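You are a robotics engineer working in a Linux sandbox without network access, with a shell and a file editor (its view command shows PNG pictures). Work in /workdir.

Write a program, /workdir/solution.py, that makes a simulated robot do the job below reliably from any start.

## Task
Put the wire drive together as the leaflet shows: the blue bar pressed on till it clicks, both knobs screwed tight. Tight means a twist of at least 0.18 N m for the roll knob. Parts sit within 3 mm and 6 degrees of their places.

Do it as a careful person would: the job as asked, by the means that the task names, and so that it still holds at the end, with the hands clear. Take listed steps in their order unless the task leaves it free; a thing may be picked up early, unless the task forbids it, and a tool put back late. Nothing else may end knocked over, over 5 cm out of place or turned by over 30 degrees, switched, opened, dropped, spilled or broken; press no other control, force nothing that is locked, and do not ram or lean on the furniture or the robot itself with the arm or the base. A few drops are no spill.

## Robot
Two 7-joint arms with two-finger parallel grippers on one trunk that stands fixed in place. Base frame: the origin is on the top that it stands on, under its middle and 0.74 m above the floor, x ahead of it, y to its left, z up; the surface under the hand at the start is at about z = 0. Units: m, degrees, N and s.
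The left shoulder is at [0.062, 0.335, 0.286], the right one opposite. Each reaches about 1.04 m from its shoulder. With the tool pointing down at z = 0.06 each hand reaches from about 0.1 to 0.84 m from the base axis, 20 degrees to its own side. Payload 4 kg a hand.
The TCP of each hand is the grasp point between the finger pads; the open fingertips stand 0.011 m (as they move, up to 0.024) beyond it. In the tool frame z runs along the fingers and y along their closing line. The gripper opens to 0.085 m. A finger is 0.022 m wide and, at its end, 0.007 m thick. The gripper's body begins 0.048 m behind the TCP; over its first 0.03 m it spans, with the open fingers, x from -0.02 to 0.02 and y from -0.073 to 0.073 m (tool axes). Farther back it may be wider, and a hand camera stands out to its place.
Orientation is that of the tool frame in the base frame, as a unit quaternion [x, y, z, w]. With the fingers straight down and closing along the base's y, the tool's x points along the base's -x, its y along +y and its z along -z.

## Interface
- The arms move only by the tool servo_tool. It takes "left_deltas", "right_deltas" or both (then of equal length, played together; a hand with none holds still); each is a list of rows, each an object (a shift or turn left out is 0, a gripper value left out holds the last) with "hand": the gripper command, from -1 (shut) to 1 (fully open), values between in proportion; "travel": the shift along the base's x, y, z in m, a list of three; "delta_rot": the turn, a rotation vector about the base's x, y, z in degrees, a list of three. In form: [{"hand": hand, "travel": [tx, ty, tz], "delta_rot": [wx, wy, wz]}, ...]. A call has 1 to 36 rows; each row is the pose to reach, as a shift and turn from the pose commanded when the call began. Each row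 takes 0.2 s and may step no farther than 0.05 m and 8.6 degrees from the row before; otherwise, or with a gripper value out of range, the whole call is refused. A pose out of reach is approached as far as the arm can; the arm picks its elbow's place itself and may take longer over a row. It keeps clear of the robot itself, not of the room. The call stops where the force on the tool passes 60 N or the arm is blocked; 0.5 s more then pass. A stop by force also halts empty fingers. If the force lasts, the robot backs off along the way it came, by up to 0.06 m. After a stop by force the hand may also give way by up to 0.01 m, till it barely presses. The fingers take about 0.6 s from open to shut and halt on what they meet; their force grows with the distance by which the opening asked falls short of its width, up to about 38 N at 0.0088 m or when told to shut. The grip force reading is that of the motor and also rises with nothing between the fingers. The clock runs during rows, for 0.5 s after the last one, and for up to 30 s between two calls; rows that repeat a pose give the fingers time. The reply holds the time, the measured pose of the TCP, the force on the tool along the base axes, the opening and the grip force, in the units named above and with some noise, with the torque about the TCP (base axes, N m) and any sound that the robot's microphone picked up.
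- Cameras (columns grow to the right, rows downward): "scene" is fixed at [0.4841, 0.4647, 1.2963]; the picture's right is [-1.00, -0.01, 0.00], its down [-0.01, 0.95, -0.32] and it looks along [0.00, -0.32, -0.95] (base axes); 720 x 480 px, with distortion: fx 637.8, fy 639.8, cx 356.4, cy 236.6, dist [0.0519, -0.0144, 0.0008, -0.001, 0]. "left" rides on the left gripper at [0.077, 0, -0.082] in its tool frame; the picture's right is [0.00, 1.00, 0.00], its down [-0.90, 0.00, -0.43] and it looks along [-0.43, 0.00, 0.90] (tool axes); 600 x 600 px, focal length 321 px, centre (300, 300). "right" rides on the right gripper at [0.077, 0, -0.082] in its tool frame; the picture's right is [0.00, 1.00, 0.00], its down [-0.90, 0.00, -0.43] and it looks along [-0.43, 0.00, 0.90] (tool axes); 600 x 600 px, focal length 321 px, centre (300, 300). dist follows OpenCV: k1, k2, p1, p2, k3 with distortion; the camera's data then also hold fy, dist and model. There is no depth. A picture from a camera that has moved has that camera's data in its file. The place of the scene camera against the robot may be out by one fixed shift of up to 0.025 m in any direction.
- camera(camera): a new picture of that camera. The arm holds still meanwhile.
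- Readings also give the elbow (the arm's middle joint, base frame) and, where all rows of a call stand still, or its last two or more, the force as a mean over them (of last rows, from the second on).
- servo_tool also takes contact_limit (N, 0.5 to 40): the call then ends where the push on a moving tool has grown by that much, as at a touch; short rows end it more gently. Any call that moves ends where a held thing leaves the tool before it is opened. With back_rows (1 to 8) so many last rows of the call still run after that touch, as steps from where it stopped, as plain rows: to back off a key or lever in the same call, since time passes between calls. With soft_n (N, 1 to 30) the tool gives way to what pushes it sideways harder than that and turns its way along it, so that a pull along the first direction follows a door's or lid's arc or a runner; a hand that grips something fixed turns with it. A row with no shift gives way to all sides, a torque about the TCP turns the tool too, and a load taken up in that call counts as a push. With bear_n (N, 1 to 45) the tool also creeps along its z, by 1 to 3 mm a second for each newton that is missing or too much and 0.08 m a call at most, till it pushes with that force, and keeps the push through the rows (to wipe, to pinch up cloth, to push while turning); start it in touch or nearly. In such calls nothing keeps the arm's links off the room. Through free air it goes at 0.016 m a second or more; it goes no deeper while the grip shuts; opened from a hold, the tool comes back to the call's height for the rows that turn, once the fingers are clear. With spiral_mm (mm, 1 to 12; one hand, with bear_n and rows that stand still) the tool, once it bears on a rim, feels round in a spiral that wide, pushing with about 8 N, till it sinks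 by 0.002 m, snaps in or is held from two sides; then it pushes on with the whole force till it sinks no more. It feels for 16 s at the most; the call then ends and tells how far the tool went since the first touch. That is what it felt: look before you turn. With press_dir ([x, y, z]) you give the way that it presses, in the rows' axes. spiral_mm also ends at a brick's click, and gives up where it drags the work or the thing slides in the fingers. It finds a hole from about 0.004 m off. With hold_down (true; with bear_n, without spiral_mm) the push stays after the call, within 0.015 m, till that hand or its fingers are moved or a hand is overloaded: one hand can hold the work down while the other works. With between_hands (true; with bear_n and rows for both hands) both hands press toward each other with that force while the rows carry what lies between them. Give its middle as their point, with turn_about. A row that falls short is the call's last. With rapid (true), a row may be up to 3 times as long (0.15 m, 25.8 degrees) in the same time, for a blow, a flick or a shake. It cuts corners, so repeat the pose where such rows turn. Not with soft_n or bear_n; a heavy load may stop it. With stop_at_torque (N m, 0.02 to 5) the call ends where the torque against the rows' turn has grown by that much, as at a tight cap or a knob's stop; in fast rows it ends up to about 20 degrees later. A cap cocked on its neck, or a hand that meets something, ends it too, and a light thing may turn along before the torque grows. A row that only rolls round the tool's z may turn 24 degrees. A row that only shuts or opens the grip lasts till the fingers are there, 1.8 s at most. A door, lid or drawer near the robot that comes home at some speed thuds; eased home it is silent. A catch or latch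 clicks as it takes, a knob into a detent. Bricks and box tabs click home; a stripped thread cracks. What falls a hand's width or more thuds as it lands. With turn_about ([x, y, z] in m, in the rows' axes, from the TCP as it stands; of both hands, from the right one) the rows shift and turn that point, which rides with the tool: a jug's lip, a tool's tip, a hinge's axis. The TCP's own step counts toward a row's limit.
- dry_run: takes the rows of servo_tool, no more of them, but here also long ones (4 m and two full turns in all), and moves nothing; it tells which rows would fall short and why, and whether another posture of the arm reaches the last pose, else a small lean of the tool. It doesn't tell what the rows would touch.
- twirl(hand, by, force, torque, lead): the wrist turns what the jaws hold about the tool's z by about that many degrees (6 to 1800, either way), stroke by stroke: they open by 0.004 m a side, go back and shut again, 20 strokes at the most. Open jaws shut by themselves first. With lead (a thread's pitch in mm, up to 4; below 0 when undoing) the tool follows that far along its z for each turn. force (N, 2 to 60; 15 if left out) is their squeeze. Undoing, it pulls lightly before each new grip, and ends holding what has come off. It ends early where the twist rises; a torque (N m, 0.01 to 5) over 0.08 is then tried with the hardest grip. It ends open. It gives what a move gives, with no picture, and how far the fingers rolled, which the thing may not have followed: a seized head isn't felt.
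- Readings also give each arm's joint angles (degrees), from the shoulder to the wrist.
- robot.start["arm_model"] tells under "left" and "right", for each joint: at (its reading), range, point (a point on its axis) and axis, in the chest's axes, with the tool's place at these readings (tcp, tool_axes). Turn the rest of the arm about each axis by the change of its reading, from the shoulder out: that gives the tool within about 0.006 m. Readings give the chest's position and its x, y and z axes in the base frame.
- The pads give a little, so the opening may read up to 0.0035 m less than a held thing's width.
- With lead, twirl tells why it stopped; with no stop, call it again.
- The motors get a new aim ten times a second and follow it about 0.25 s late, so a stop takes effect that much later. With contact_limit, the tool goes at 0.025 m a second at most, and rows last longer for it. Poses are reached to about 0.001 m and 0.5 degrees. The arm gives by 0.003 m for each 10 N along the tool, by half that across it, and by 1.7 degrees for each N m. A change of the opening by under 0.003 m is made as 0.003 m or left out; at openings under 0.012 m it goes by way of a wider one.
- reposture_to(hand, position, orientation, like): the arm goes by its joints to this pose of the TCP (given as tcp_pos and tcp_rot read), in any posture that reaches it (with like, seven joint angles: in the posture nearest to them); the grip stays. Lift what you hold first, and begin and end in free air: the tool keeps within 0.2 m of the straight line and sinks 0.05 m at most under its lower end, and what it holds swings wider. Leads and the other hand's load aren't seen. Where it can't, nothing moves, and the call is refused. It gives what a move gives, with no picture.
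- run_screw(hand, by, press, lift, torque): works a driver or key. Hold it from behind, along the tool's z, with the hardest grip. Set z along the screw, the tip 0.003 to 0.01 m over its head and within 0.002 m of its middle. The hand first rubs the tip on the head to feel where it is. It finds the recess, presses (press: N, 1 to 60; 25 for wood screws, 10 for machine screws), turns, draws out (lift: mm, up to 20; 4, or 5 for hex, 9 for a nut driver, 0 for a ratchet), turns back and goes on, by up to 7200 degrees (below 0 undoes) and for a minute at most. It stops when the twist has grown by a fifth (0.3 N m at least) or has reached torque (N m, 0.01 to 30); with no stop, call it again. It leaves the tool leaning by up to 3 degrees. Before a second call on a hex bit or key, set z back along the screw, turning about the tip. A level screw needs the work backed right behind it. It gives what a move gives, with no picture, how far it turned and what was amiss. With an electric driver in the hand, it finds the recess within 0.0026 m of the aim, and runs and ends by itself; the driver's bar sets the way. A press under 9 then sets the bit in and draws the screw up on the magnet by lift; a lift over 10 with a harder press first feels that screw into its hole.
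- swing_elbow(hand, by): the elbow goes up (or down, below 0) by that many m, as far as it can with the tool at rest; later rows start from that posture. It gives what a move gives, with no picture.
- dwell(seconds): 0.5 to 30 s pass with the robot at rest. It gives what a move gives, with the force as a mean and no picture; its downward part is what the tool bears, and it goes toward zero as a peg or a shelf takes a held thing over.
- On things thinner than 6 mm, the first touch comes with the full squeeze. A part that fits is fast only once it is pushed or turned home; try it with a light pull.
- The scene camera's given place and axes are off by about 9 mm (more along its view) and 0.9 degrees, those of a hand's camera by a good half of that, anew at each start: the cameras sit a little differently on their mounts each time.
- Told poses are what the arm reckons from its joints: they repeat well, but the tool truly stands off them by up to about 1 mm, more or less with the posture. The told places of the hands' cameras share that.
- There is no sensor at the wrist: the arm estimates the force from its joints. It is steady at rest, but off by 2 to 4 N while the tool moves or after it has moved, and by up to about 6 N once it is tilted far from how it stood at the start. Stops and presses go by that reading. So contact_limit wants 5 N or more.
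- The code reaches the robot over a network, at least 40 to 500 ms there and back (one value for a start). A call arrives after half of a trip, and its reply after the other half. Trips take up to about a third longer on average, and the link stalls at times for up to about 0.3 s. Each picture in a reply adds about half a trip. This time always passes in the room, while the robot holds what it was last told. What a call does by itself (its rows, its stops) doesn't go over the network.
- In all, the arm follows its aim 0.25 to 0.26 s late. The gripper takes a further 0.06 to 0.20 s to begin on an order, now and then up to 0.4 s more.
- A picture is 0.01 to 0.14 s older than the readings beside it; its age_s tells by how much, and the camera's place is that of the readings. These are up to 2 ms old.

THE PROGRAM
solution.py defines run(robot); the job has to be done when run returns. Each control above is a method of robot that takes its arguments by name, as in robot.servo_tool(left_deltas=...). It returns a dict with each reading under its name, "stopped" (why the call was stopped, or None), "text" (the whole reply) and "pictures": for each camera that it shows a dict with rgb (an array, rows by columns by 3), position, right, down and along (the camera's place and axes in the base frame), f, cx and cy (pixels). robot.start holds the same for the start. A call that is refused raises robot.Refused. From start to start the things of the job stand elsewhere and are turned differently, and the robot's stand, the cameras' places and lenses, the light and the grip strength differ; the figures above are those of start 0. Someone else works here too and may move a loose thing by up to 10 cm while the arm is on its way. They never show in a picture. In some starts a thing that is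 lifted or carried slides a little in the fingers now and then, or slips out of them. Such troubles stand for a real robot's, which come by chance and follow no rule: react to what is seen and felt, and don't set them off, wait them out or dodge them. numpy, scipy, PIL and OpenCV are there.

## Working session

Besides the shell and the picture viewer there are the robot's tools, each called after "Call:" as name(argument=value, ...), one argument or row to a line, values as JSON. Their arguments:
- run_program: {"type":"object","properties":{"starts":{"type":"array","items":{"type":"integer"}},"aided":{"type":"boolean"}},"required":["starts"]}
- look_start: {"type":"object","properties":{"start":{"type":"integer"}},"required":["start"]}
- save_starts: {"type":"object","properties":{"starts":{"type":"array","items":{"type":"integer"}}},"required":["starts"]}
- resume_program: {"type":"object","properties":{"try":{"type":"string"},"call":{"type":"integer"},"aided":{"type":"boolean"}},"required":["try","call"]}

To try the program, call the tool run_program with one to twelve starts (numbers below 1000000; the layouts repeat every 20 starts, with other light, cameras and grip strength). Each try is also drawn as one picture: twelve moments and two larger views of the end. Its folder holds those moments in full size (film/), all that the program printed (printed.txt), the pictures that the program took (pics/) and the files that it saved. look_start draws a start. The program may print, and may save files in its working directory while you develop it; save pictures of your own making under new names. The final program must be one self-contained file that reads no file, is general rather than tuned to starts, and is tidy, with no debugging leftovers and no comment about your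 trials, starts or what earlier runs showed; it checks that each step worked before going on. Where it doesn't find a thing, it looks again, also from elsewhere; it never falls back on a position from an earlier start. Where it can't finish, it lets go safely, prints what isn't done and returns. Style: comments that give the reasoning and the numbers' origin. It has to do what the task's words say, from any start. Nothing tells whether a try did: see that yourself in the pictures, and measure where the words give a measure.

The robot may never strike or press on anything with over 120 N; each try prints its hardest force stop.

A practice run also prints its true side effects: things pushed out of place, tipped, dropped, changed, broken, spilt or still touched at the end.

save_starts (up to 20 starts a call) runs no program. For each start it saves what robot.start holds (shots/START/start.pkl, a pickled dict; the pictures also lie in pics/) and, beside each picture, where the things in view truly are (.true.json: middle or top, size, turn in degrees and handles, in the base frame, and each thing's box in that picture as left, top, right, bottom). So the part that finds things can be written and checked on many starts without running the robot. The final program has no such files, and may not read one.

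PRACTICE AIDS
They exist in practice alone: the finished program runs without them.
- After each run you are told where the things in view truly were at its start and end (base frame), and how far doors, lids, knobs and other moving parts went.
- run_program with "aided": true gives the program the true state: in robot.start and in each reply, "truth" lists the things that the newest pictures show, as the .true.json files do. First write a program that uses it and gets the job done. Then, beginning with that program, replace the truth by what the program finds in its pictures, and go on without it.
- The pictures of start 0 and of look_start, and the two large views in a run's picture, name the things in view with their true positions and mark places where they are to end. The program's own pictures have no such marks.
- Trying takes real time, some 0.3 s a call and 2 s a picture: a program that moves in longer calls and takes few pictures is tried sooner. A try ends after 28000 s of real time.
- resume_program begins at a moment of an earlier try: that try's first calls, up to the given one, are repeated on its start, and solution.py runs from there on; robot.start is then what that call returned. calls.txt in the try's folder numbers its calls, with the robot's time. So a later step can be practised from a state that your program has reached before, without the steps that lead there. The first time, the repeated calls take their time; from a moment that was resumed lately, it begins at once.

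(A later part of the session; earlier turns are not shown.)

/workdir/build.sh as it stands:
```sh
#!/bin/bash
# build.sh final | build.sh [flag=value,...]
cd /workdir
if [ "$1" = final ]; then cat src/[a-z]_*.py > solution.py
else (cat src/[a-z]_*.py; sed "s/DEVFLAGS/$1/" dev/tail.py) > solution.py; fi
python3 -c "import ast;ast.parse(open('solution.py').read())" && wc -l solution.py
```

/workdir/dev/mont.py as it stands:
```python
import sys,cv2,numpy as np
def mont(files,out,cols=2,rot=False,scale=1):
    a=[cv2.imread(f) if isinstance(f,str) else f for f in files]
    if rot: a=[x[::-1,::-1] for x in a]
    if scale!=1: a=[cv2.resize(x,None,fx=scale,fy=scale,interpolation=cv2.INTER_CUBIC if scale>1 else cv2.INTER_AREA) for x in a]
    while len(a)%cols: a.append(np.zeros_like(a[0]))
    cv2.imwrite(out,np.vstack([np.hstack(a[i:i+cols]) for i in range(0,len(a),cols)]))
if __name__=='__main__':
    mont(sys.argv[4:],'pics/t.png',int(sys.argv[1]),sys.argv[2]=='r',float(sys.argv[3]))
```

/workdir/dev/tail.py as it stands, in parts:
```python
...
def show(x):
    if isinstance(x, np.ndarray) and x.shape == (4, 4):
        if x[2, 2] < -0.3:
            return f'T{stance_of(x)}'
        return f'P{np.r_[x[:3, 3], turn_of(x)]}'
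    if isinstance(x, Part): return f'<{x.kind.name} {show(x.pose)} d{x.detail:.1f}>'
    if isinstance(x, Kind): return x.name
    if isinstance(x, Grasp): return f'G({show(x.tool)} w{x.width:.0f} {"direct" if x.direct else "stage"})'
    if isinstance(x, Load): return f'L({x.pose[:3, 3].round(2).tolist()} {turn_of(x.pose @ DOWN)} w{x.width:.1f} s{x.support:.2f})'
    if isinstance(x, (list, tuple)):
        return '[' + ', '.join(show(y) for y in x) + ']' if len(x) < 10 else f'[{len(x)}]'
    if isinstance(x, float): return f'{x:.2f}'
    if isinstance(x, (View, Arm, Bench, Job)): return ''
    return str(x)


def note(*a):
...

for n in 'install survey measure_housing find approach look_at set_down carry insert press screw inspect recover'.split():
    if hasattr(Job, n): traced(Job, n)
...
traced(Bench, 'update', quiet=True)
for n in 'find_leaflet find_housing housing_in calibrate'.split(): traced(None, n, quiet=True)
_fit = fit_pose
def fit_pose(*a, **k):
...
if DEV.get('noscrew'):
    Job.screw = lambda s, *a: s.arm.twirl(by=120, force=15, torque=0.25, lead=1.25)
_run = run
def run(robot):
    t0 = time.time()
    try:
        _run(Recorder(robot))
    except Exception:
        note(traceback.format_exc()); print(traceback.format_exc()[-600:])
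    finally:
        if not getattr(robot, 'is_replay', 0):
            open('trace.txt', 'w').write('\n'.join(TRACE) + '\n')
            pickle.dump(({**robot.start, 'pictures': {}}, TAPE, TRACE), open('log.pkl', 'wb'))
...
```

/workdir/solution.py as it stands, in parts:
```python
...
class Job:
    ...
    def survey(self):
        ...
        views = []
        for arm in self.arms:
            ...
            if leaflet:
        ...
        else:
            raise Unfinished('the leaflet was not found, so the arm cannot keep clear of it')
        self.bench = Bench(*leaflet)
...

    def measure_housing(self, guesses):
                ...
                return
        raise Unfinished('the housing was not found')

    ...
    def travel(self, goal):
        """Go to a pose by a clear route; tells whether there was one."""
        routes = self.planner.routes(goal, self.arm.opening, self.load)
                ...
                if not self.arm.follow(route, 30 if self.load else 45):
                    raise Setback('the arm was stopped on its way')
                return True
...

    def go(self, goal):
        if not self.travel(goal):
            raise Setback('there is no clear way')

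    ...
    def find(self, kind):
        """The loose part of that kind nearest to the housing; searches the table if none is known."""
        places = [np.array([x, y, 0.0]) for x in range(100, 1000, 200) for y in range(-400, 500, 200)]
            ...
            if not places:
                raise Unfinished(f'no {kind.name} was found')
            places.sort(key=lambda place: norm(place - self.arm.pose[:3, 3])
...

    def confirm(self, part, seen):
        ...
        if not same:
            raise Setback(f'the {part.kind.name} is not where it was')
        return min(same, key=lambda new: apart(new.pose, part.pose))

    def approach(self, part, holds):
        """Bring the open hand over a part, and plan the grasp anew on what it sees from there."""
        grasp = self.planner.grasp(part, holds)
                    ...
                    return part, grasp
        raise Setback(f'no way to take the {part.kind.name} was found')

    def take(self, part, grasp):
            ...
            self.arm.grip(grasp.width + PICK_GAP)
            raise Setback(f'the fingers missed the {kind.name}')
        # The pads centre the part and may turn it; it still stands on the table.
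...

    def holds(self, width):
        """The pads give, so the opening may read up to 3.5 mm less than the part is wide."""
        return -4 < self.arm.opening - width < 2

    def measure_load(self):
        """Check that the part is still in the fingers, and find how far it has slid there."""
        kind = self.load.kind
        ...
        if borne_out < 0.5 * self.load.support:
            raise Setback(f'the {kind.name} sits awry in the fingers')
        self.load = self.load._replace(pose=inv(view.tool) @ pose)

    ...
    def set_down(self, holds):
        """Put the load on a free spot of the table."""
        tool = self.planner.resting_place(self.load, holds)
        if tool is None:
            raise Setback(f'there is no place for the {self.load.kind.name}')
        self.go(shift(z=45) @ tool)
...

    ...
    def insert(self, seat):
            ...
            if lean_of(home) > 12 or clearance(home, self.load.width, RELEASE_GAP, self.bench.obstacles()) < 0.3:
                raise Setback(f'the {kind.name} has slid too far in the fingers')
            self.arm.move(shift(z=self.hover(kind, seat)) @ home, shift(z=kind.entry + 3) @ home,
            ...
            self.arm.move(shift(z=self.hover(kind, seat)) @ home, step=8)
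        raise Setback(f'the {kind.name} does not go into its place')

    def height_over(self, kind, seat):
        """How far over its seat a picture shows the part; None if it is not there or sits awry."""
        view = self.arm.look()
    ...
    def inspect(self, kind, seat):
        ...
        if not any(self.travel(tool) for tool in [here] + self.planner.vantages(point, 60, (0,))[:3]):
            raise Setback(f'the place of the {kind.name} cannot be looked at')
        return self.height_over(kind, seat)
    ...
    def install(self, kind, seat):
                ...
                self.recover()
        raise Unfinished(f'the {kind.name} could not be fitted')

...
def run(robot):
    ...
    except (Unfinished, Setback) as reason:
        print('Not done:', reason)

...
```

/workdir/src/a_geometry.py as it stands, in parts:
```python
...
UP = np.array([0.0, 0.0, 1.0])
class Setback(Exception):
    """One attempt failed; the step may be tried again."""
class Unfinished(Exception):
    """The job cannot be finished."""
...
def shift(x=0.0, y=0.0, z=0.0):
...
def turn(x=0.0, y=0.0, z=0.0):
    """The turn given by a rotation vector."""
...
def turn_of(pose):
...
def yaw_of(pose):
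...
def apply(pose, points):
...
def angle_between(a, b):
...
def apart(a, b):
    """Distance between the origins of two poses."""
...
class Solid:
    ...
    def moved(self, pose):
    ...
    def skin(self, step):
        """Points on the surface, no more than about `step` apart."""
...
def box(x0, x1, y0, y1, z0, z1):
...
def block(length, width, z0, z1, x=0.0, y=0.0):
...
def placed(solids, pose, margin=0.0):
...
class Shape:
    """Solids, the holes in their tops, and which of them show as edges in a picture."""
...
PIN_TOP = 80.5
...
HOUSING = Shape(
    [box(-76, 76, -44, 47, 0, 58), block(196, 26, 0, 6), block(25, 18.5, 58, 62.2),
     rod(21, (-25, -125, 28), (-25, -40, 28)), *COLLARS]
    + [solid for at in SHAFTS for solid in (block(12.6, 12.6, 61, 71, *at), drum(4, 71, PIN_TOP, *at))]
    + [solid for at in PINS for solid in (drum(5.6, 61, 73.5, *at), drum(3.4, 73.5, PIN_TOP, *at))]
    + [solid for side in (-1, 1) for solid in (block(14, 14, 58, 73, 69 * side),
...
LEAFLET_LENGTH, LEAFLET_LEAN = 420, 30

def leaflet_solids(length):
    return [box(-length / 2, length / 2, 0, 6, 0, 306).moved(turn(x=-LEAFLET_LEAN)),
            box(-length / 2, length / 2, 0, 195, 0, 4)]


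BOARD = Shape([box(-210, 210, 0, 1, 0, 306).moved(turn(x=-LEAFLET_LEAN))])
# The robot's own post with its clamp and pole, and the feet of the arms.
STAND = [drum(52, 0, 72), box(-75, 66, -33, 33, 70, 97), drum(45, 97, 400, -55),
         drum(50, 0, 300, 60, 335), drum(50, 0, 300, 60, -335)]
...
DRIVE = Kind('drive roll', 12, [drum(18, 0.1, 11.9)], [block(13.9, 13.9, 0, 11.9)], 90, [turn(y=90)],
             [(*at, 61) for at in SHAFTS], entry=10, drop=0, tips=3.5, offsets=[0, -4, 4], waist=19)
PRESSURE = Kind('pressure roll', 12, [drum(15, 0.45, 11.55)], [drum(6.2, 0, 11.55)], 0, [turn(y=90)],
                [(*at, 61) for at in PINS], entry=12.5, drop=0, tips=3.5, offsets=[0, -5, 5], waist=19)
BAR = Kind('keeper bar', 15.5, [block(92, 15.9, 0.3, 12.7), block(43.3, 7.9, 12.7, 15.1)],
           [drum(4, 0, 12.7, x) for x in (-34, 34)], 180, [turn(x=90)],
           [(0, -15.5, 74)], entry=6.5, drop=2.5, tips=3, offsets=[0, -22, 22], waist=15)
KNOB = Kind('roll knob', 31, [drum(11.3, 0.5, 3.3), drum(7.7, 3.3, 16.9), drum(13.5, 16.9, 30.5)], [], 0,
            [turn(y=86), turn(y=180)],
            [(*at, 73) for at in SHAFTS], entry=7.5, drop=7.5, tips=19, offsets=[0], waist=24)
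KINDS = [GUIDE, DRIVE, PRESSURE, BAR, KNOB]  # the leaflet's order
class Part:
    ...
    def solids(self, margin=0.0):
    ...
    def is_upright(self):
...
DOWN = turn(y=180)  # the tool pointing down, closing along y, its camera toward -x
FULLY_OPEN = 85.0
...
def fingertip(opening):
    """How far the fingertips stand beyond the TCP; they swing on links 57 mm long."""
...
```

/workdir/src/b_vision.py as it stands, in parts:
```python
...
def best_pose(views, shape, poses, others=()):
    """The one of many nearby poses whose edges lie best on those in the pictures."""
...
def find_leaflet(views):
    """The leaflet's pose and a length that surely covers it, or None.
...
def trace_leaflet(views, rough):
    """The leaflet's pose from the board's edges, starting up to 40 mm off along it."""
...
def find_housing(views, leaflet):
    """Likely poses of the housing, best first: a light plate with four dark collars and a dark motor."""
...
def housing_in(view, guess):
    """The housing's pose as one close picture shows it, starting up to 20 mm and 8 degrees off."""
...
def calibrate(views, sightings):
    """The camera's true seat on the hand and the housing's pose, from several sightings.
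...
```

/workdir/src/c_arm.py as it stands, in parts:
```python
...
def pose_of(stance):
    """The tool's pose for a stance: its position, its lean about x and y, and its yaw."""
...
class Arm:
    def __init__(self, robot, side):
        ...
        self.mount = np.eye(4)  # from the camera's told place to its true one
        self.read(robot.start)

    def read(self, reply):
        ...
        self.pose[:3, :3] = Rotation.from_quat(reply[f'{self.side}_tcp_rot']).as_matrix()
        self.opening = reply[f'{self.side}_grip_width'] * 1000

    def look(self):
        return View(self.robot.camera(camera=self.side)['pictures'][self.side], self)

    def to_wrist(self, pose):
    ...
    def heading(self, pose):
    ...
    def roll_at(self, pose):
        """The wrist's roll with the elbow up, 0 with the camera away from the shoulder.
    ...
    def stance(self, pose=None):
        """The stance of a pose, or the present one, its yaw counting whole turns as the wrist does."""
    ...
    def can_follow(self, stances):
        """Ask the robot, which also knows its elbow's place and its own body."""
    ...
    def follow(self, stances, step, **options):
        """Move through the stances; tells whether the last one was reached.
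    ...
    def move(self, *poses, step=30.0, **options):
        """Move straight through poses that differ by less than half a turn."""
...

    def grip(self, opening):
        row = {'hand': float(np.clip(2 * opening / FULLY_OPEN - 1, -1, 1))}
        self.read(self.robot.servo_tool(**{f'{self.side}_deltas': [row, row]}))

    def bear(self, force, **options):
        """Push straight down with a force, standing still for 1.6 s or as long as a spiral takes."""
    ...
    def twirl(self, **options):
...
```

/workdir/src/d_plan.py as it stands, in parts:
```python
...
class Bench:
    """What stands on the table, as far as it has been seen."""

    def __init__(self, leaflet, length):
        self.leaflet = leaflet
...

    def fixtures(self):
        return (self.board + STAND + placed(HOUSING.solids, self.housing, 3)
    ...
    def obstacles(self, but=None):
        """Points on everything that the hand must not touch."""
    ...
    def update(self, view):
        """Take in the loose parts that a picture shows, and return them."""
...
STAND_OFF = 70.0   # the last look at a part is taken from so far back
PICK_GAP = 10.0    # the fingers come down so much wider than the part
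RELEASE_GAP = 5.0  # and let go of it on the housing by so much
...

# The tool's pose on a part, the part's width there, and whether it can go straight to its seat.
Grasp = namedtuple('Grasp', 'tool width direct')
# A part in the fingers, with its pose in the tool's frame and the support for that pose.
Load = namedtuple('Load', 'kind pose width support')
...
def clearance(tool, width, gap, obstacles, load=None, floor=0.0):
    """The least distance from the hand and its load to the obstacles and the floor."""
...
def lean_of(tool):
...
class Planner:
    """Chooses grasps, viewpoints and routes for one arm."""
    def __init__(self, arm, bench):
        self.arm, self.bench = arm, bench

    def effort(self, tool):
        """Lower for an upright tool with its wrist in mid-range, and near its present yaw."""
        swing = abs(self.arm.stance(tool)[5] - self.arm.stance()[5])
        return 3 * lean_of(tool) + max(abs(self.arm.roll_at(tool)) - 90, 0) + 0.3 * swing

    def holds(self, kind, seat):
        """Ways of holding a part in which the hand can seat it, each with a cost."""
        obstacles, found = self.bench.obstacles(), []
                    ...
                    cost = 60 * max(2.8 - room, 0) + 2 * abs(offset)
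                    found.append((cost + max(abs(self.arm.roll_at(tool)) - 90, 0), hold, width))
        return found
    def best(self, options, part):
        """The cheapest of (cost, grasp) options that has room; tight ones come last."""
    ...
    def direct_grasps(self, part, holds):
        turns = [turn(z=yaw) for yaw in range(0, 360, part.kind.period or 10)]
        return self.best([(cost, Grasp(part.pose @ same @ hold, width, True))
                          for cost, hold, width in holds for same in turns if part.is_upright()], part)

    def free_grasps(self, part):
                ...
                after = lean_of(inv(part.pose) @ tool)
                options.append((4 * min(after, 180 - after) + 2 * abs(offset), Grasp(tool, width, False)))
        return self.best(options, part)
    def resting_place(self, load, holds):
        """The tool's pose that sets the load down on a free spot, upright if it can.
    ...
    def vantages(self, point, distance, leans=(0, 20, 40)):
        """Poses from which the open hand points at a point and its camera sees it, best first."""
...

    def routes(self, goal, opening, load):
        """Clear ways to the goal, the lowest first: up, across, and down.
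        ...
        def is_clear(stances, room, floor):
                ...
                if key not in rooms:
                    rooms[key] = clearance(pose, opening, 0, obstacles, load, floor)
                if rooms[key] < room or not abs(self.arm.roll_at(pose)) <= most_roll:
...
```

View /workdir/pics/t.png

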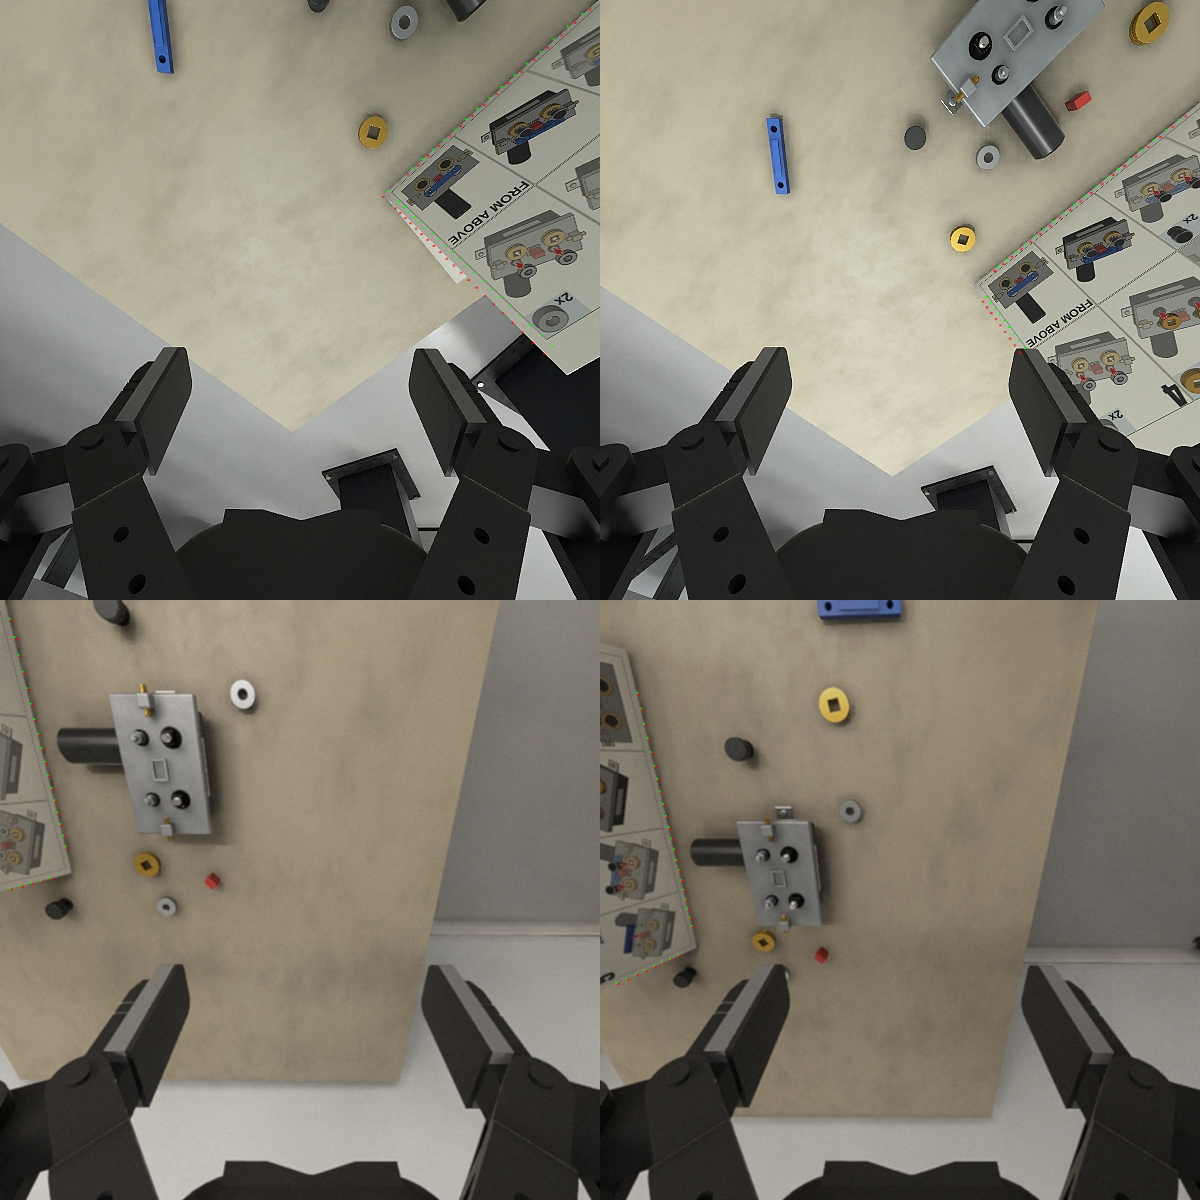

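```bash
cd /workdir; python3 - <<'E'
s=open('src/a_geometry.py').read()
a=s.index("BOARD = Shape"); b=s.index("# The robot's own post")
s=s[:a]+'''# The board's face, and the frame that is printed 8 mm inside its edge.
BOARD = Shape(placed([block(LEAFLET_LENGTH - 2 * inset, 0.1, inset, 306 - inset) for inset in (0, 8)],
                     turn(x=-LEAFLET_LEAN)))

'''+s[b:]
open('src/a_geometry.py','w').write(s)

s=open('src/c_arm.py').read()
s=s.replace("""        self.read(robot.start)
""","""        self.sounds = []
        self.read(robot.start)
""")
s=s.replace("""_grip_width'] * 1000
""","""_grip_width'] * 1000
        self.twist = reply[f'{self.side}_torque'][2]
        self.sounds += [line for line in reply.get('text', '').split('\\n') if line.startswith('heard')]
""")
s=s.replace("""    def grip(self, opening):
        row = {'hand': float(np.clip(2 * opening / FULLY_OPEN - 1, -1, 1))}
        self.read(self.robot.servo_tool(**{f'{self.side}_deltas': [row, row]}))
""","""    def grip(self, opening):
        if abs(opening - self.opening) > 1.5:
            row = {'hand': float(np.clip(2 * opening / FULLY_OPEN - 1, -1, 1))}
            self.read(self.robot.servo_tool(**{f'{self.side}_deltas': [row, row]}))
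""")
open('src/c_arm.py','w').write(s)

s=open('src/d_plan.py').read()
a=s.index("    def __init__(self, leaflet, length):"); b=s.index("    def fixtures(self):")
s=s[:a]+'''    def __init__(self, housing, leaflet, length):
        self.fitted, self.loose = [], []
        self.place(housing, leaflet, length)

    def place(self, housing, leaflet, length):
        self.housing, self.leaflet = housing, leaflet
        self.board = leaflet_solids(leaflet, length)
        self.fixed_points = np.vstack([solid.skin(10) for solid in self.board + STAND]
                                      + [solid.skin(4) for solid in placed(HOUSING.solids, housing)])

'''+s[b:]
s=s.replace("""# The tool's pose on a part, the part's width there, and whether it can go straight to its seat.
Grasp = namedtuple('Grasp', 'tool width direct')""","""# The tool's pose on a part, the part's width there, and the tool's pose that then seats the
# part: None if the grasp is only good for moving it on the table.
Grasp = namedtuple('Grasp', 'tool width home')""")
s=s.replace("found.append((cost + max(abs(self.arm.roll_at(tool)) - 90, 0), hold, width))","found.append((cost + max(abs(self.arm.roll_at(tool)) - 90, 0), Grasp(hold, width, tool)))")
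s=s.replace("""        return self.best([(cost, Grasp(part.pose @ same @ hold, width, True))
                          for cost, hold, width in holds for same in turns if part.is_upright()], part)""","""        return self.best([(cost, hold._replace(tool=part.pose @ same @ hold.tool))
                          for cost, hold in holds for same in turns if part.is_upright()], part)""")
s=s.replace("Grasp(tool, width, False)","Grasp(tool, width, None)")
s=s.replace("""        self.arm, self.bench = arm, bench

""","""        self.arm, self.bench = arm, bench
        self.failed = []  # tool poses that did not work out; others are tried first

""")
s=s.replace("""        return 3 * lean_of(tool) + max(abs(self.arm.roll_at(tool)) - 90, 0) + 0.3 * swing
""","""        failures = sum(apart(tool, old) < 15 and norm(turn_of(inv(old) @ tool)) < 25 for old in self.failed)
        return 3 * lean_of(tool) + max(abs(self.arm.roll_at(tool)) - 90, 0) + 0.3 * swing + 150 * failures
""")
s=s.replace("Ways of holding a part in which the hand can seat it, each with a cost.","Grasps, given in a part's frame, in which the hand can seat it; each with a cost.")
open('src/d_plan.py','w').write(s)

s=open('src/a_geometry.py').read()
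s=s.replace('''def leaflet_solids(length):
    return [box(-length / 2, length / 2, 0, 6, 0, 306).moved(turn(x=-LEAFLET_LEAN)),
            box(-length / 2, length / 2, 0, 195, 0, 4)]
''','''def leaflet_solids(pose, length):
    """Board and foot, grown by the 8 mm to which their place is known."""
    return placed([box(-length / 2, length / 2, 0, 6, 0, 306).moved(turn(x=-LEAFLET_LEAN)),
                   box(-length / 2, length / 2, 0, 195, 0, 4)], pose, 8)
''')
open('src/a_geometry.py','w').write(s)
E
cat > src/e_job.py <<'E'


# ---------------------------------------------------------------------------- the job

PITCH = 1.25   # of the studs' M8 thread
TIGHT = 0.18   # N m, as the task asks


class Job:
    def __init__(self, robot):
        self.arms = [Arm(robot, side) for side in ('left', 'right')]
        self.arm, self.bench, self.planner, self.load = self.arms[0], None, None, None
        self.steps = [(kind, seat) for kind in KINDS for seat in kind.seats]

    def do(self):
        self.set_up()
        while self.steps:
            kind, seat = self.steps[0]
            self.install(kind, self.bench.housing @ seat)
            self.steps.pop(0)

    # -- getting to know the table

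    def set_up(self):
        """Find the leaflet and the housing, choose the working hand, and calibrate its camera."""
        views, leaflet, length = self.survey()
        self.arm, spare = sorted(self.arms, key=lambda arm: apply(inv(leaflet), arm.shoulder)[1])
        # The spare hand swings out round its shoulder, which leaves its wrist's roll as it is.
        swing = turn(z=20 * spare.outward - spare.heading(spare.pose))
        spare.move(shift(*spare.shoulder) @ swing @ shift(*-spare.shoulder) @ spare.pose, step=45)
        for guess in find_housing(views, leaflet_solids(leaflet, length)):
            self.bench = Bench(guess, leaflet, length)
            self.planner = Planner(self.arm, self.bench)
            close_ups, sightings = self.circle_housing()
            if len(close_ups) < 3:
                continue
            mount, housing, supports = calibrate(close_ups, sightings)
            if np.median(supports) > 0.7:
                self.arm.mount = mount
                views = [view for view in views if view.arm is self.arm] + close_ups
                self.bench.place(housing, trace_leaflet(views, leaflet), LEAFLET_LENGTH)
                for view in views:
                    self.bench.update(view)
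                return
        raise Unfinished('the housing was not found')

    def survey(self):
        """Pictures from both hands, and the leaflet's pose and length."""
        views = []
        for arm in self.arms:
            # At this height the fingers pass 100 mm over the leaflet.
            arm.move(shift(*arm.pose[:2, 3], 390) @ DOWN, step=45)
            arm.grip(FULLY_OPEN)
        for stops in ([(580, 170), (440, 170), (300, 170)], [(360, 240), (500, 130), (230, 130)]):
            for arm in self.arms:
                for x, y in stops:
                    arm.move(shift(x, y * arm.outward, 390) @ DOWN, step=45)
                    views.append(arm.look())
            leaflet = find_leaflet(views)
            if leaflet:
                return views, *leaflet
        raise Unfinished('the leaflet was not found, so the arm cannot keep clear of it')

    def circle_housing(self):
        """Pictures of the housing from two heights and all sides, with its pose in each."""
        views, sightings = [], []
        for distance in (220, 90, 90, 90, 90, 220):
            tools = self.planner.vantages(apply(self.bench.housing, 60 * UP), distance, (0,))
            # Errors of the camera's seat show between views from different sides.
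            tools.sort(key=lambda tool: -round(min(
                [90] + [angle_between(tool[:3, 0], view.tool[:3, 0]) for view in views
                        if apart(tool, view.tool) < 20]) / 30))
            if any(self.travel(tool) for tool in tools[:3]):
                view = self.arm.look()
                sighting, borne_out = housing_in(view, self.bench.housing)
                if borne_out > 0.55:
                    views.append(view)
                    sightings.append(sighting)
        return views, sightings

    # -- moving about

    def travel(self, goal):
        """Go to a pose by a clear route; tells whether there was one."""
        for route in itertools.islice(self.planner.routes(goal, self.load), 6):
            if self.arm.can_follow(route):
                if not self.arm.follow(route, 30 if self.load else 45):
                    self.check_load()
                    raise Setback('the arm was stopped on its way')
                return True
        return False

    def go(self, goal):
        if not self.travel(goal):
            raise Setback('there is no clear way')

    def rise(self, distance):
        self.arm.move(shift(z=distance) @ self.arm.pose, step=15)

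    def look_at(self, point, distance):
        """The loose parts in a new picture of a place; none if it cannot be looked at."""
        if any(self.travel(tool) for tool in self.planner.vantages(point, distance)[:3]):
            return self.bench.update(self.arm.look())
        return []

    # -- taking a part

    def find(self, kind):
        """The loose part of that kind nearest to the housing; searches the table if none is known."""
        places = [np.array([x, y, 0.0]) for x in range(100, 1000, 200) for y in range(-400, 500, 200)]
        while True:
            known = [part for part in self.bench.loose if part.kind is kind]
            if known:
                return min(known, key=lambda part: apart(part.pose, self.bench.housing))
            if not places:
                raise Unfinished(f'no {kind.name} was found')
            places.sort(key=lambda place: norm(place - self.arm.pose[:3, 3])
                        + norm(place - self.bench.housing[:3, 3]))
            self.look_at(places.pop(0), 200)

    def confirm(self, part, seen):
        """The part as a close picture has just shown it; someone may have moved it."""
        if part in self.bench.loose:
            self.bench.loose.remove(part)
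        same = [new for new in seen if new.kind is part.kind]
        if not same:
            raise Setback(f'the {part.kind.name} is not where it was')
        return min(same, key=lambda new: apart(new.pose, part.pose))

    def approach(self, part, holds):
        """Bring the open hand over a part, and plan the grasp anew on what it sees from there."""
        grasp = self.planner.grasp(part, holds)
        if grasp is None:
            part = self.confirm(part, self.look_at(part.pose[:3, 3], 120))
            grasp = self.planner.grasp(part, holds)
        for _ in range(4):
            if grasp is None:
                break
            self.arm.grip(grasp.width + PICK_GAP)
            if self.travel(grasp.tool @ shift(z=-STAND_OFF)):
                part = self.confirm(part, self.bench.update(self.arm.look()))
            else:
                self.planner.failed.append(grasp.tool)
            width, grasp = grasp.width, self.planner.grasp(part, holds)
            if grasp and grasp.width == width:
                left = inv(self.arm.pose) @ grasp.tool @ shift(z=-STAND_OFF)
                if norm(left[:3, 3]) < 15 and norm(turn_of(left)) < 25:
                    return part, grasp
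        raise Setback(f'no way to take the {part.kind.name} was found')

    def take(self, part, grasp):
        """Close the fingers on a part, measure how it sits in them, and lift it off the table."""
        kind = part.kind
        arrived = self.arm.move(grasp.tool @ shift(z=-55), grasp.tool, step=5, contact_limit=10)
        if arrived:
            self.arm.grip(0)
        if not arrived or not self.grips(grasp.width):
            self.arm.grip(grasp.width + PICK_GAP)
            self.planner.failed.append(grasp.tool)
            raise Setback(f'the fingers missed the {kind.name}')
        # The pads centre the part and may turn it, but it still stands on the table.
        view = self.arm.look()
        centred = view.tool @ shift(y=-(inv(view.tool) @ part.pose)[1, 3]) @ inv(view.tool) @ part.pose
        pose, borne_out = fit_pose([view], kind, centred, (2, 2, 0.5, 0, 0, 4))
        self.load = Load(kind, inv(view.tool) @ pose, self.arm.opening, borne_out)
        self.bench.loose.remove(part)

    def grips(self, width):
        """The pads give, so the opening may read up to 3.5 mm less than the part is wide."""
        return -4 < self.arm.opening - width < 2

    def check_load(self):
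        if self.load and (not self.grips(self.load.width) or 'left the' in str(self.arm.reply['stopped'])):
            name, self.load = self.load.kind.name, None
            raise Setback(f'the {name} slipped out')

    def measure_load(self):
        """Check that the part is still in the fingers, and find how far it has slid there."""
        self.check_load()
        kind, view = self.load.kind, self.arm.look()
        others = [solid for part in self.bench.fitted for solid in part.solids()]
        expected = view.tool @ self.load.pose
        pose, borne_out = fit_pose([view], kind, expected, (1, 0.5, 0.3, 0.5, 1, 1), others, view.tool)
        if borne_out < 0.85 * self.load.support:
            # Between flat pads a part can only slide along them and turn about their closing line.
            pivot = view.tool @ shift(*self.load.pose[:3, 3])
            slid = best_pose([view], kind, [pivot @ shift(x, 0, z) @ turn(y=pitch) @ inv(pivot) @ expected
                                            for pitch in range(-16, 17, 4) for x in range(-6, 7)
                                            for z in range(-8, 9)], others)
            pose, borne_out = max((pose, borne_out + 0.05),
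                                  fit_pose([view], kind, slid, (2, 0.5, 2, 0.5, 4, 1), others, view.tool),
                                  key=lambda fit: fit[1])
        if borne_out < 0.5 * self.load.support:
            raise Setback(f'the {kind.name} sits awry in the fingers')
        self.load = self.load._replace(pose=inv(view.tool) @ pose)

    def let_go(self, gap):
        self.arm.grip(self.load.width + gap)
        self.load = None

    def set_down(self, holds=None):
        """Put the load on a free spot of the table."""
        tool = self.planner.resting_place(self.load, holds)
        if tool is None:
            raise Setback(f'there is no place for the {self.load.kind.name}')
        self.go(shift(z=45) @ tool)
        self.check_load()
        self.arm.move(shift(z=-1) @ tool, step=3, contact_limit=6)
        self.let_go(PICK_GAP)
        self.arm.move(self.arm.pose @ shift(z=-STAND_OFF), step=15)
        self.bench.update(self.arm.look())

    # -- putting a part in its place

    def home(self, seat, near):
        """The tool's pose that has the load on its seat, by the least turn from a given pose."""
        period, twist = self.load.kind.period, yaw_of(inv(seat) @ near @ self.load.pose)
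        return seat @ turn(z=period * round(twist / period) if period else twist) @ inv(self.load.pose)

    def insert(self, seat, home):
        """Carry the load over its seat and lower it; if it catches, feel for the way in."""
        kind = self.load.kind
        # It hovers so high that it clears the pins even if it has slid down in the fingers.
        hover = shift(z=PIN_TOP + 12 - (seat[2, 3] - kind.height / 2))
        self.go(hover @ self.home(seat, home))
        for attempt in range(3):
            self.measure_load()
            home = self.home(seat, home)
            if lean_of(home) > 12 or clearance(home, self.load.width, RELEASE_GAP, self.bench.obstacles()) < 0.3:
                raise Setback(f'the {kind.name} has slid too far in the fingers')
            self.arm.move(shift(z=-3) @ hover @ home, shift(z=kind.entry + 3) @ home, step=3, contact_limit=8)
            self.arm.move(shift(z=kind.drop) @ home, step=2, contact_limit=8)
            if attempt and self.arm.pose[2, 3] > home[2, 3] + kind.drop + 2:
                self.arm.bear(8, spiral_mm=3)
            self.check_load()
            if self.arm.pose[2, 3] < home[2, 3] + kind.drop + 2:
                return
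            self.arm.move(hover @ home, step=8)
        raise Setback(f'the {kind.name} does not go into its place')

    def bring(self, kind, seat):
        """Fetch a part, by way of a better spot if need be, and leave it on its seat."""
        holds = self.planner.holds(kind, seat)
        for _ in range(4):
            part, grasp = self.approach(self.find(kind), holds)
            self.take(part, grasp)
            if grasp.home is None:
                self.set_down(holds)
                continue
            self.insert(seat, grasp.home)
            if kind is KNOB:
                # One turn catches the thread; the fingers end open.
                self.load = None
                self.arm.twirl(by=360, force=15, torque=0.25, lead=PITCH)
            else:
                self.let_go(RELEASE_GAP)
            self.rise(50)
            return
        raise Setback(f'the {kind.name} could not be stood within reach')

    def upright_tool(self, point):
        """The tool pointing down at a point, in its present yaw."""
        return pose_of(np.r_[point, 0, 0, self.arm.stance()[5]])

    def height_over(self, kind, seat):
        """How far over its seat a picture shows the part; None if it is not there or sits awry."""
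        above = self.upright_tool(seat[:3, 3] + 65 * UP)
        if apart(above, self.arm.pose) > 35 or lean_of(self.arm.pose) > 12:
            tools = [above] + self.planner.vantages(seat[:3, 3], 65, (0,))[:3]
            if not any(self.travel(tool) for tool in filter(self.arm.reaches, tools)):
                raise Setback(f'the place of the {kind.name} cannot be looked at')
        view = self.arm.look()
        others = [solid for part in self.bench.fitted for solid in part.solids()]
        others += placed(HOUSING.solids, self.bench.housing, -0.5)
        pose = best_pose([view], kind, [shift(z=z) @ seat for z in np.arange(-1, kind.entry + 3, 0.5)], others)
        pose, borne_out = fit_pose([view], kind, pose, (0.3, 0.3, 2, 1, 1, 2), others)
        off = inv(seat) @ pose
        if borne_out < 0.5 or norm(off[:2, 3]) > 2 or angle_between(off[:3, 2], UP) > 5:
            return None
        return off[2, 3]

    def press(self, kind, seat, height, forces):
        """Press a part's top with the fingertips, ever harder till something is heard."""
        opening = 14 if kind in (DRIVE, PRESSURE) else 0  # astride the stud or pin
        self.arm.grip(opening)
        tool = self.upright_tool(seat[:3, 3] + (kind.height / 2 + fingertip(opening)) * UP)
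        self.go(shift(z=height + 12) @ tool)
        self.arm.move(tool, step=2, contact_limit=6)
        heard = len(self.arm.sounds)
        for force in forces:
            if len(self.arm.sounds) == heard:
                self.arm.bear(force)
        self.arm.move(shift(z=40) @ tool, step=15)
        return len(self.arm.sounds) > heard

    def screw(self, seat, height):
        """Run the knob down its stud; once the twist rises, tighten it. Tells whether it is tight."""
        width = KNOB.grips()[0][1]
        self.arm.grip(width + PICK_GAP)
        # The fingertips circle over the bar, so they end no lower than when the knob is home.
        tool = self.upright_tool(seat[:3, 3] + (height + KNOB.tips + fingertip(width)) * UP)
        self.go(shift(z=25) @ tool)
        if not self.arm.move(tool, step=4, contact_limit=8):
            raise Setback('the fingers met something beside the knob')
        self.arm.twirl(by=float(np.clip(360 * (height / PITCH + 1), 360, 1800)), force=15, torque=0.25, lead=PITCH)
        tight = 'twist' in str(self.arm.reply['stopped']) and self.tighten(seat, width)
        self.rise(50)
        return tight

    def tighten(self, seat, width):
        """Turn the knob on with the hardest grip till the pads slip on it; tells whether it is tight.

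        They slip at about 0.3 N m, which does the thread no harm. One reading of the torque is
        good to 0.1 N m only, so several are averaged.
        """
        point = seat[:3, 3] + (KNOB.tips + 0.5 + fingertip(width)) * UP
        now = self.arm.stance()
        start = np.r_[point, 0, 0, self.arm.heading(self.arm.pose) + 180 + 35]
        self.arm.follow([now, np.r_[point + 3 * UP, start[3:]], start], 3)
        idle, twists = self.arm.twist, []
        self.arm.grip(0)
        for _ in range(12):
            self.arm.move(self.arm.pose @ turn(z=6), stop_at_torque=0.7)
            twists.append(self.arm.twist - idle)
        self.arm.grip(width + PICK_GAP)
        return np.mean(twists[4:]) > TIGHT

    def install(self, kind, seat):
        """Bring one part to its seat and fasten it, going on each time from what a picture shows."""
        height, fast = None, kind not in (BAR, KNOB)
        for _ in range(12):
            try:
                if height is None:
                    self.bring(kind, seat)
                elif kind is KNOB:
                    fast = self.screw(seat, max(height, 0))
                elif kind is BAR:
                    fast = self.press(kind, seat, height, (30, 38, 45)) or fast
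                else:
                    self.press(kind, seat, height, (10,))
                height = self.height_over(kind, seat)
            except Setback:
                height = self.recover(kind, seat)
            if fast and height is not None and height < 1.5:
                self.bench.fitted.append(Part(kind, seat))
                return
        raise Unfinished(f'the {kind.name} could not be fitted')

    def recover(self, kind, seat):
        """Get clear, put down what is held, and see where things are; returns the part's height over its seat."""
        try:
            where = self.arm.pose[:3, 3] * [1, 1, 0]
            if self.arm.pose[2, 3] < 130:
                self.rise(50)
            if self.load:
                self.set_down()
            elif norm(where[:2] - seat[:2, 3]) < 40:
                return self.height_over(kind, seat)
            else:
                self.look_at(where, 150)
        except Setback:
            pass
        return None


def run(robot):
    job = Job(robot)
    try:
        job.do()
    except (Unfinished, Setback) as reason:
        print('Not done:', reason)
E
python3 - <<'E'
s=open('/workdir/src/d_plan.py').read()
s=s.replace("def routes(self, goal, opening, load):","def routes(self, goal, load):").replace("clearance(pose, opening, 0, obstacles","clearance(pose, self.arm.opening, 0, obstacles")
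open('/workdir/src/d_plan.py','w').write(s)
s=open('/workdir/dev/tail.py').read()
s=s.replace('{"direct" if x.direct else "stage"}','{"stage" if x.home is None else "direct"}')
s=s.replace("'install survey measure_housing find approach look_at set_down carry insert press screw inspect recover'","'install find approach look_at set_down insert press screw tighten recover'")
s=s.replace("for n in 'find_leaflet find_housing housing_in calibrate'","for n in 'find_leaflet trace_leaflet find_housing housing_in calibrate'")
s=s.replace("Job.screw = lambda s, *a: s.arm.twirl(by=120, force=15, torque=0.25, lead=1.25)","Job.screw = lambda s, *a: note('skip')\n    _h = Job.height_over\n    Job.height_over = lambda s, k, seat: (lambda h: 0.0 if k is KNOB and h is not None else h)(_h(s, k, seat))\n    Job.screw = lambda s, *a: True")
open('/workdir/dev/tail.py','w').write(s)
E
./build.sh; grep -h "left the\|leaves\|slip" runs/009_start0/printed.txt | cut -c1-400
```

```text
1586 solution.py
```

Call:
run_program(
  starts=[0,12],
)

```text
start 0: the program ran to its end; ended at 1321 s after 789 calls; force stops 0; side effects: none; picture: runs/016_start0/film.png
truly, at the start (base frame, m): drive roll middle [0.586, -0.111, 0.006], turned 59.0 degrees; pressure roll middle [0.393, 0.044, 0.006], turned -6.0 degrees; drive roll middle [0.267, 0.137, 0.006], turned 83.0 degrees; pressure roll middle [0.36, 0.1, 0.006], turned -108.0 degrees; wire guide middle [0.643, -0.129, 0.013], turned -128.0 degrees; roll knob middle [0.705, -0.105, 0.016], turned -89.0 degrees; roll knob middle [0.291, 0.031, 0.016], turned -168.0 degrees; keeper bar middle [0.38, -0.04, 0.008], turned 81.0 degrees; leaflet middle [0.592, -0.31, 0.133], turned 173.0 degrees
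truly, at the end (base frame, m): drive roll middle [0.564, 0.019, 0.067], turned 90.0 degrees; pressure roll middle [0.564, -0.016, 0.067], turned -9.0 degrees; drive roll middle [0.496, 0.019, 0.067], turned 90.0 degrees; pressure roll middle [0.496, -0.016, 0.067], turned -111.0 degrees; wire guide middle [0.53, 0.0, 0.071], turned 180.0 degrees; roll knob middle [0.564, 0.019, 0.092], turned 52.0 degrees; roll knob middle [0.291, 0.031, 0.016], turned -168.0 degrees; keeper bar middle [0.53, -0.016, 0.082], turned 180.0 degrees; leaflet middle [0.592, -0.31, 0.133], turned 173.0 degrees
Not done: the roll knob could not be fitted
789 calls, 1548 s; ['the wire guide slipped out', 'the drive roll does not go into its place', 'the pressure roll is not where it was', 'there is no clear way', 'Unfinished the roll knob could not be fitted']

start 12: the program ran to its end; ended at 545 s after 331 calls; force stops 0; side effects: none; picture: runs/016_start12/film.png
truly, at the start (base frame, m): drive roll middle [0.667, -0.066, 0.006], turned -155.0 degrees; pressure roll middle [0.738, -0.049, 0.006], turned -52.0 degrees; drive roll middle [0.32, 0.085, 0.006], turned 102.0 degrees; pressure roll middle [0.448, 0.096, 0.006], turned 26.0 degrees; wire guide middle [0.692, 0.032, 0.013], turned 40.0 degrees; roll knob middle [0.738, -0.216, 0.016], turned 150.0 degrees; roll knob middle [0.369, -0.039, 0.016], turned -54.0 degrees; keeper bar middle [0.226, 0.121, 0.008], turned -89.0 degrees; leaflet middle [0.465, -0.267, 0.133], turned 176.0 degrees
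truly, at the end (base frame, m): drive roll middle [0.564, 0.019, 0.067], turned 90.0 degrees; pressure roll middle [0.496, -0.016, 0.067], turned -102.0 degrees; drive roll middle [0.496, 0.019, 0.067], turned 90.0 degrees; pressure roll middle [0.564, -0.016, 0.067], turned 25.0 degrees; wire guide middle [0.53, 0.0, 0.071], turned 0.0 degrees; roll knob middle [0.738, -0.216, 0.016], turned 150.0 degrees; roll knob middle [0.564, 0.019, 0.092], turned 85.0 degrees; keeper bar middle [0.53, -0.016, 0.082], turned 0.0 degrees; leaflet middle [0.465, -0.267, 0.133], turned 176.0 degrees
Not done: the roll knob could not be fitted
331 calls, 717 s; ['the drive roll is not where it was', 'the pressure roll does not go into its place', 'the pressure roll slipped out', 'there is no clear way', 'Unfinished the roll knob could not be fitted']
```

```bash
cd /workdir; wc -l runs/016_start0/trace.txt; grep -v " pic$\|grip->" runs/016_start0/trace.txt | cut -c1-230 | sed -n 10,130p
```

```text
wc: runs/016_start0/trace.txt: No such file or directory
grep: runs/016_start0/trace.txt: No such file or directory
```

```bash
cd /workdir; sed -i "s/if not getattr(robot, 'is_replay', 0):/if 'REPLAY' not in globals():/" dev/tail.py; tail -62 runs/016_start12/calls.txt | tr '\n' ';'; echo; ls runs/016_start12/pics | grep png | tail -16 | tr '\n' ' '; python3 - <<'E'
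import sys; sys.path.insert(0,'dev')
from mont import mont
import glob,cv2
f=sorted(glob.glob('runs/016_start12/pics/*left.png'))[-14:]
mont([cv2.imread(x)[150:550,100:500][::-1,::-1] for x in f[:6]+f[-2:]],'pics/t.png',4)
E
```

```text
270 529.9 s dry_run;271 530.1 s dry_run;272 530.3 s dry_run;273 530.6 s dry_run;274 530.8 s dry_run;275 531.0 s camera;276 531.4 s dry_run;277 531.6 s dry_run;278 531.9 s dry_run;279 532.1 s dry_run;280 532.3 s dry_run;281 532.5 s dry_run;282 532.8 s camera;283 533.1 s dry_run;284 533.4 s dry_run;285 533.6 s dry_run;286 533.8 s dry_run;287 534.1 s dry_run;288 534.3 s dry_run;289 534.5 s camera;290 534.9 s dry_run;291 535.1 s dry_run;292 535.4 s dry_run;293 535.6 s dry_run;294 535.8 s dry_run;295 536.1 s dry_run;296 536.3 s camera;297 536.6 s dry_run;298 536.9 s dry_run;299 537.1 s dry_run;300 537.3 s dry_run;301 537.6 s dry_run;302 537.8 s dry_run;303 538.0 s camera;304 538.4 s dry_run;305 538.6 s dry_run;306 538.9 s dry_run;307 539.1 s dry_run;308 539.3 s dry_run;309 539.6 s dry_run;310 539.8 s camera;311 540.1 s dry_run;312 540.4 s dry_run;313 540.6 s dry_run;314 540.9 s dry_run;315 541.1 s dry_run;316 541.3 s dry_run;317 541.5 s camera;318 541.9 s dry_run;319 542.1 s dry_run;320 542.4 s dry_run;321 542.6 s dry_run;322 542.8 s dry_run;323 543.1 s dry_run;324 543.3 s camera;325 543.6 s dry_run;326 543.9 s dry_run;327 544.1 s dry_run;328 544.3 s dry_run;329 544.6 s dry_run;330 544.8 s dry_run;331 545.0 s camera;
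276_left.png 281_left.png 284_left.png 287_left.png 293_left.png 301_left.png 309_left.png 316_left.png 323_left.png 330_left.png 337_left.png 344_left.png 351_left.png 358_left.png 365_left.png 372_left.png 
```

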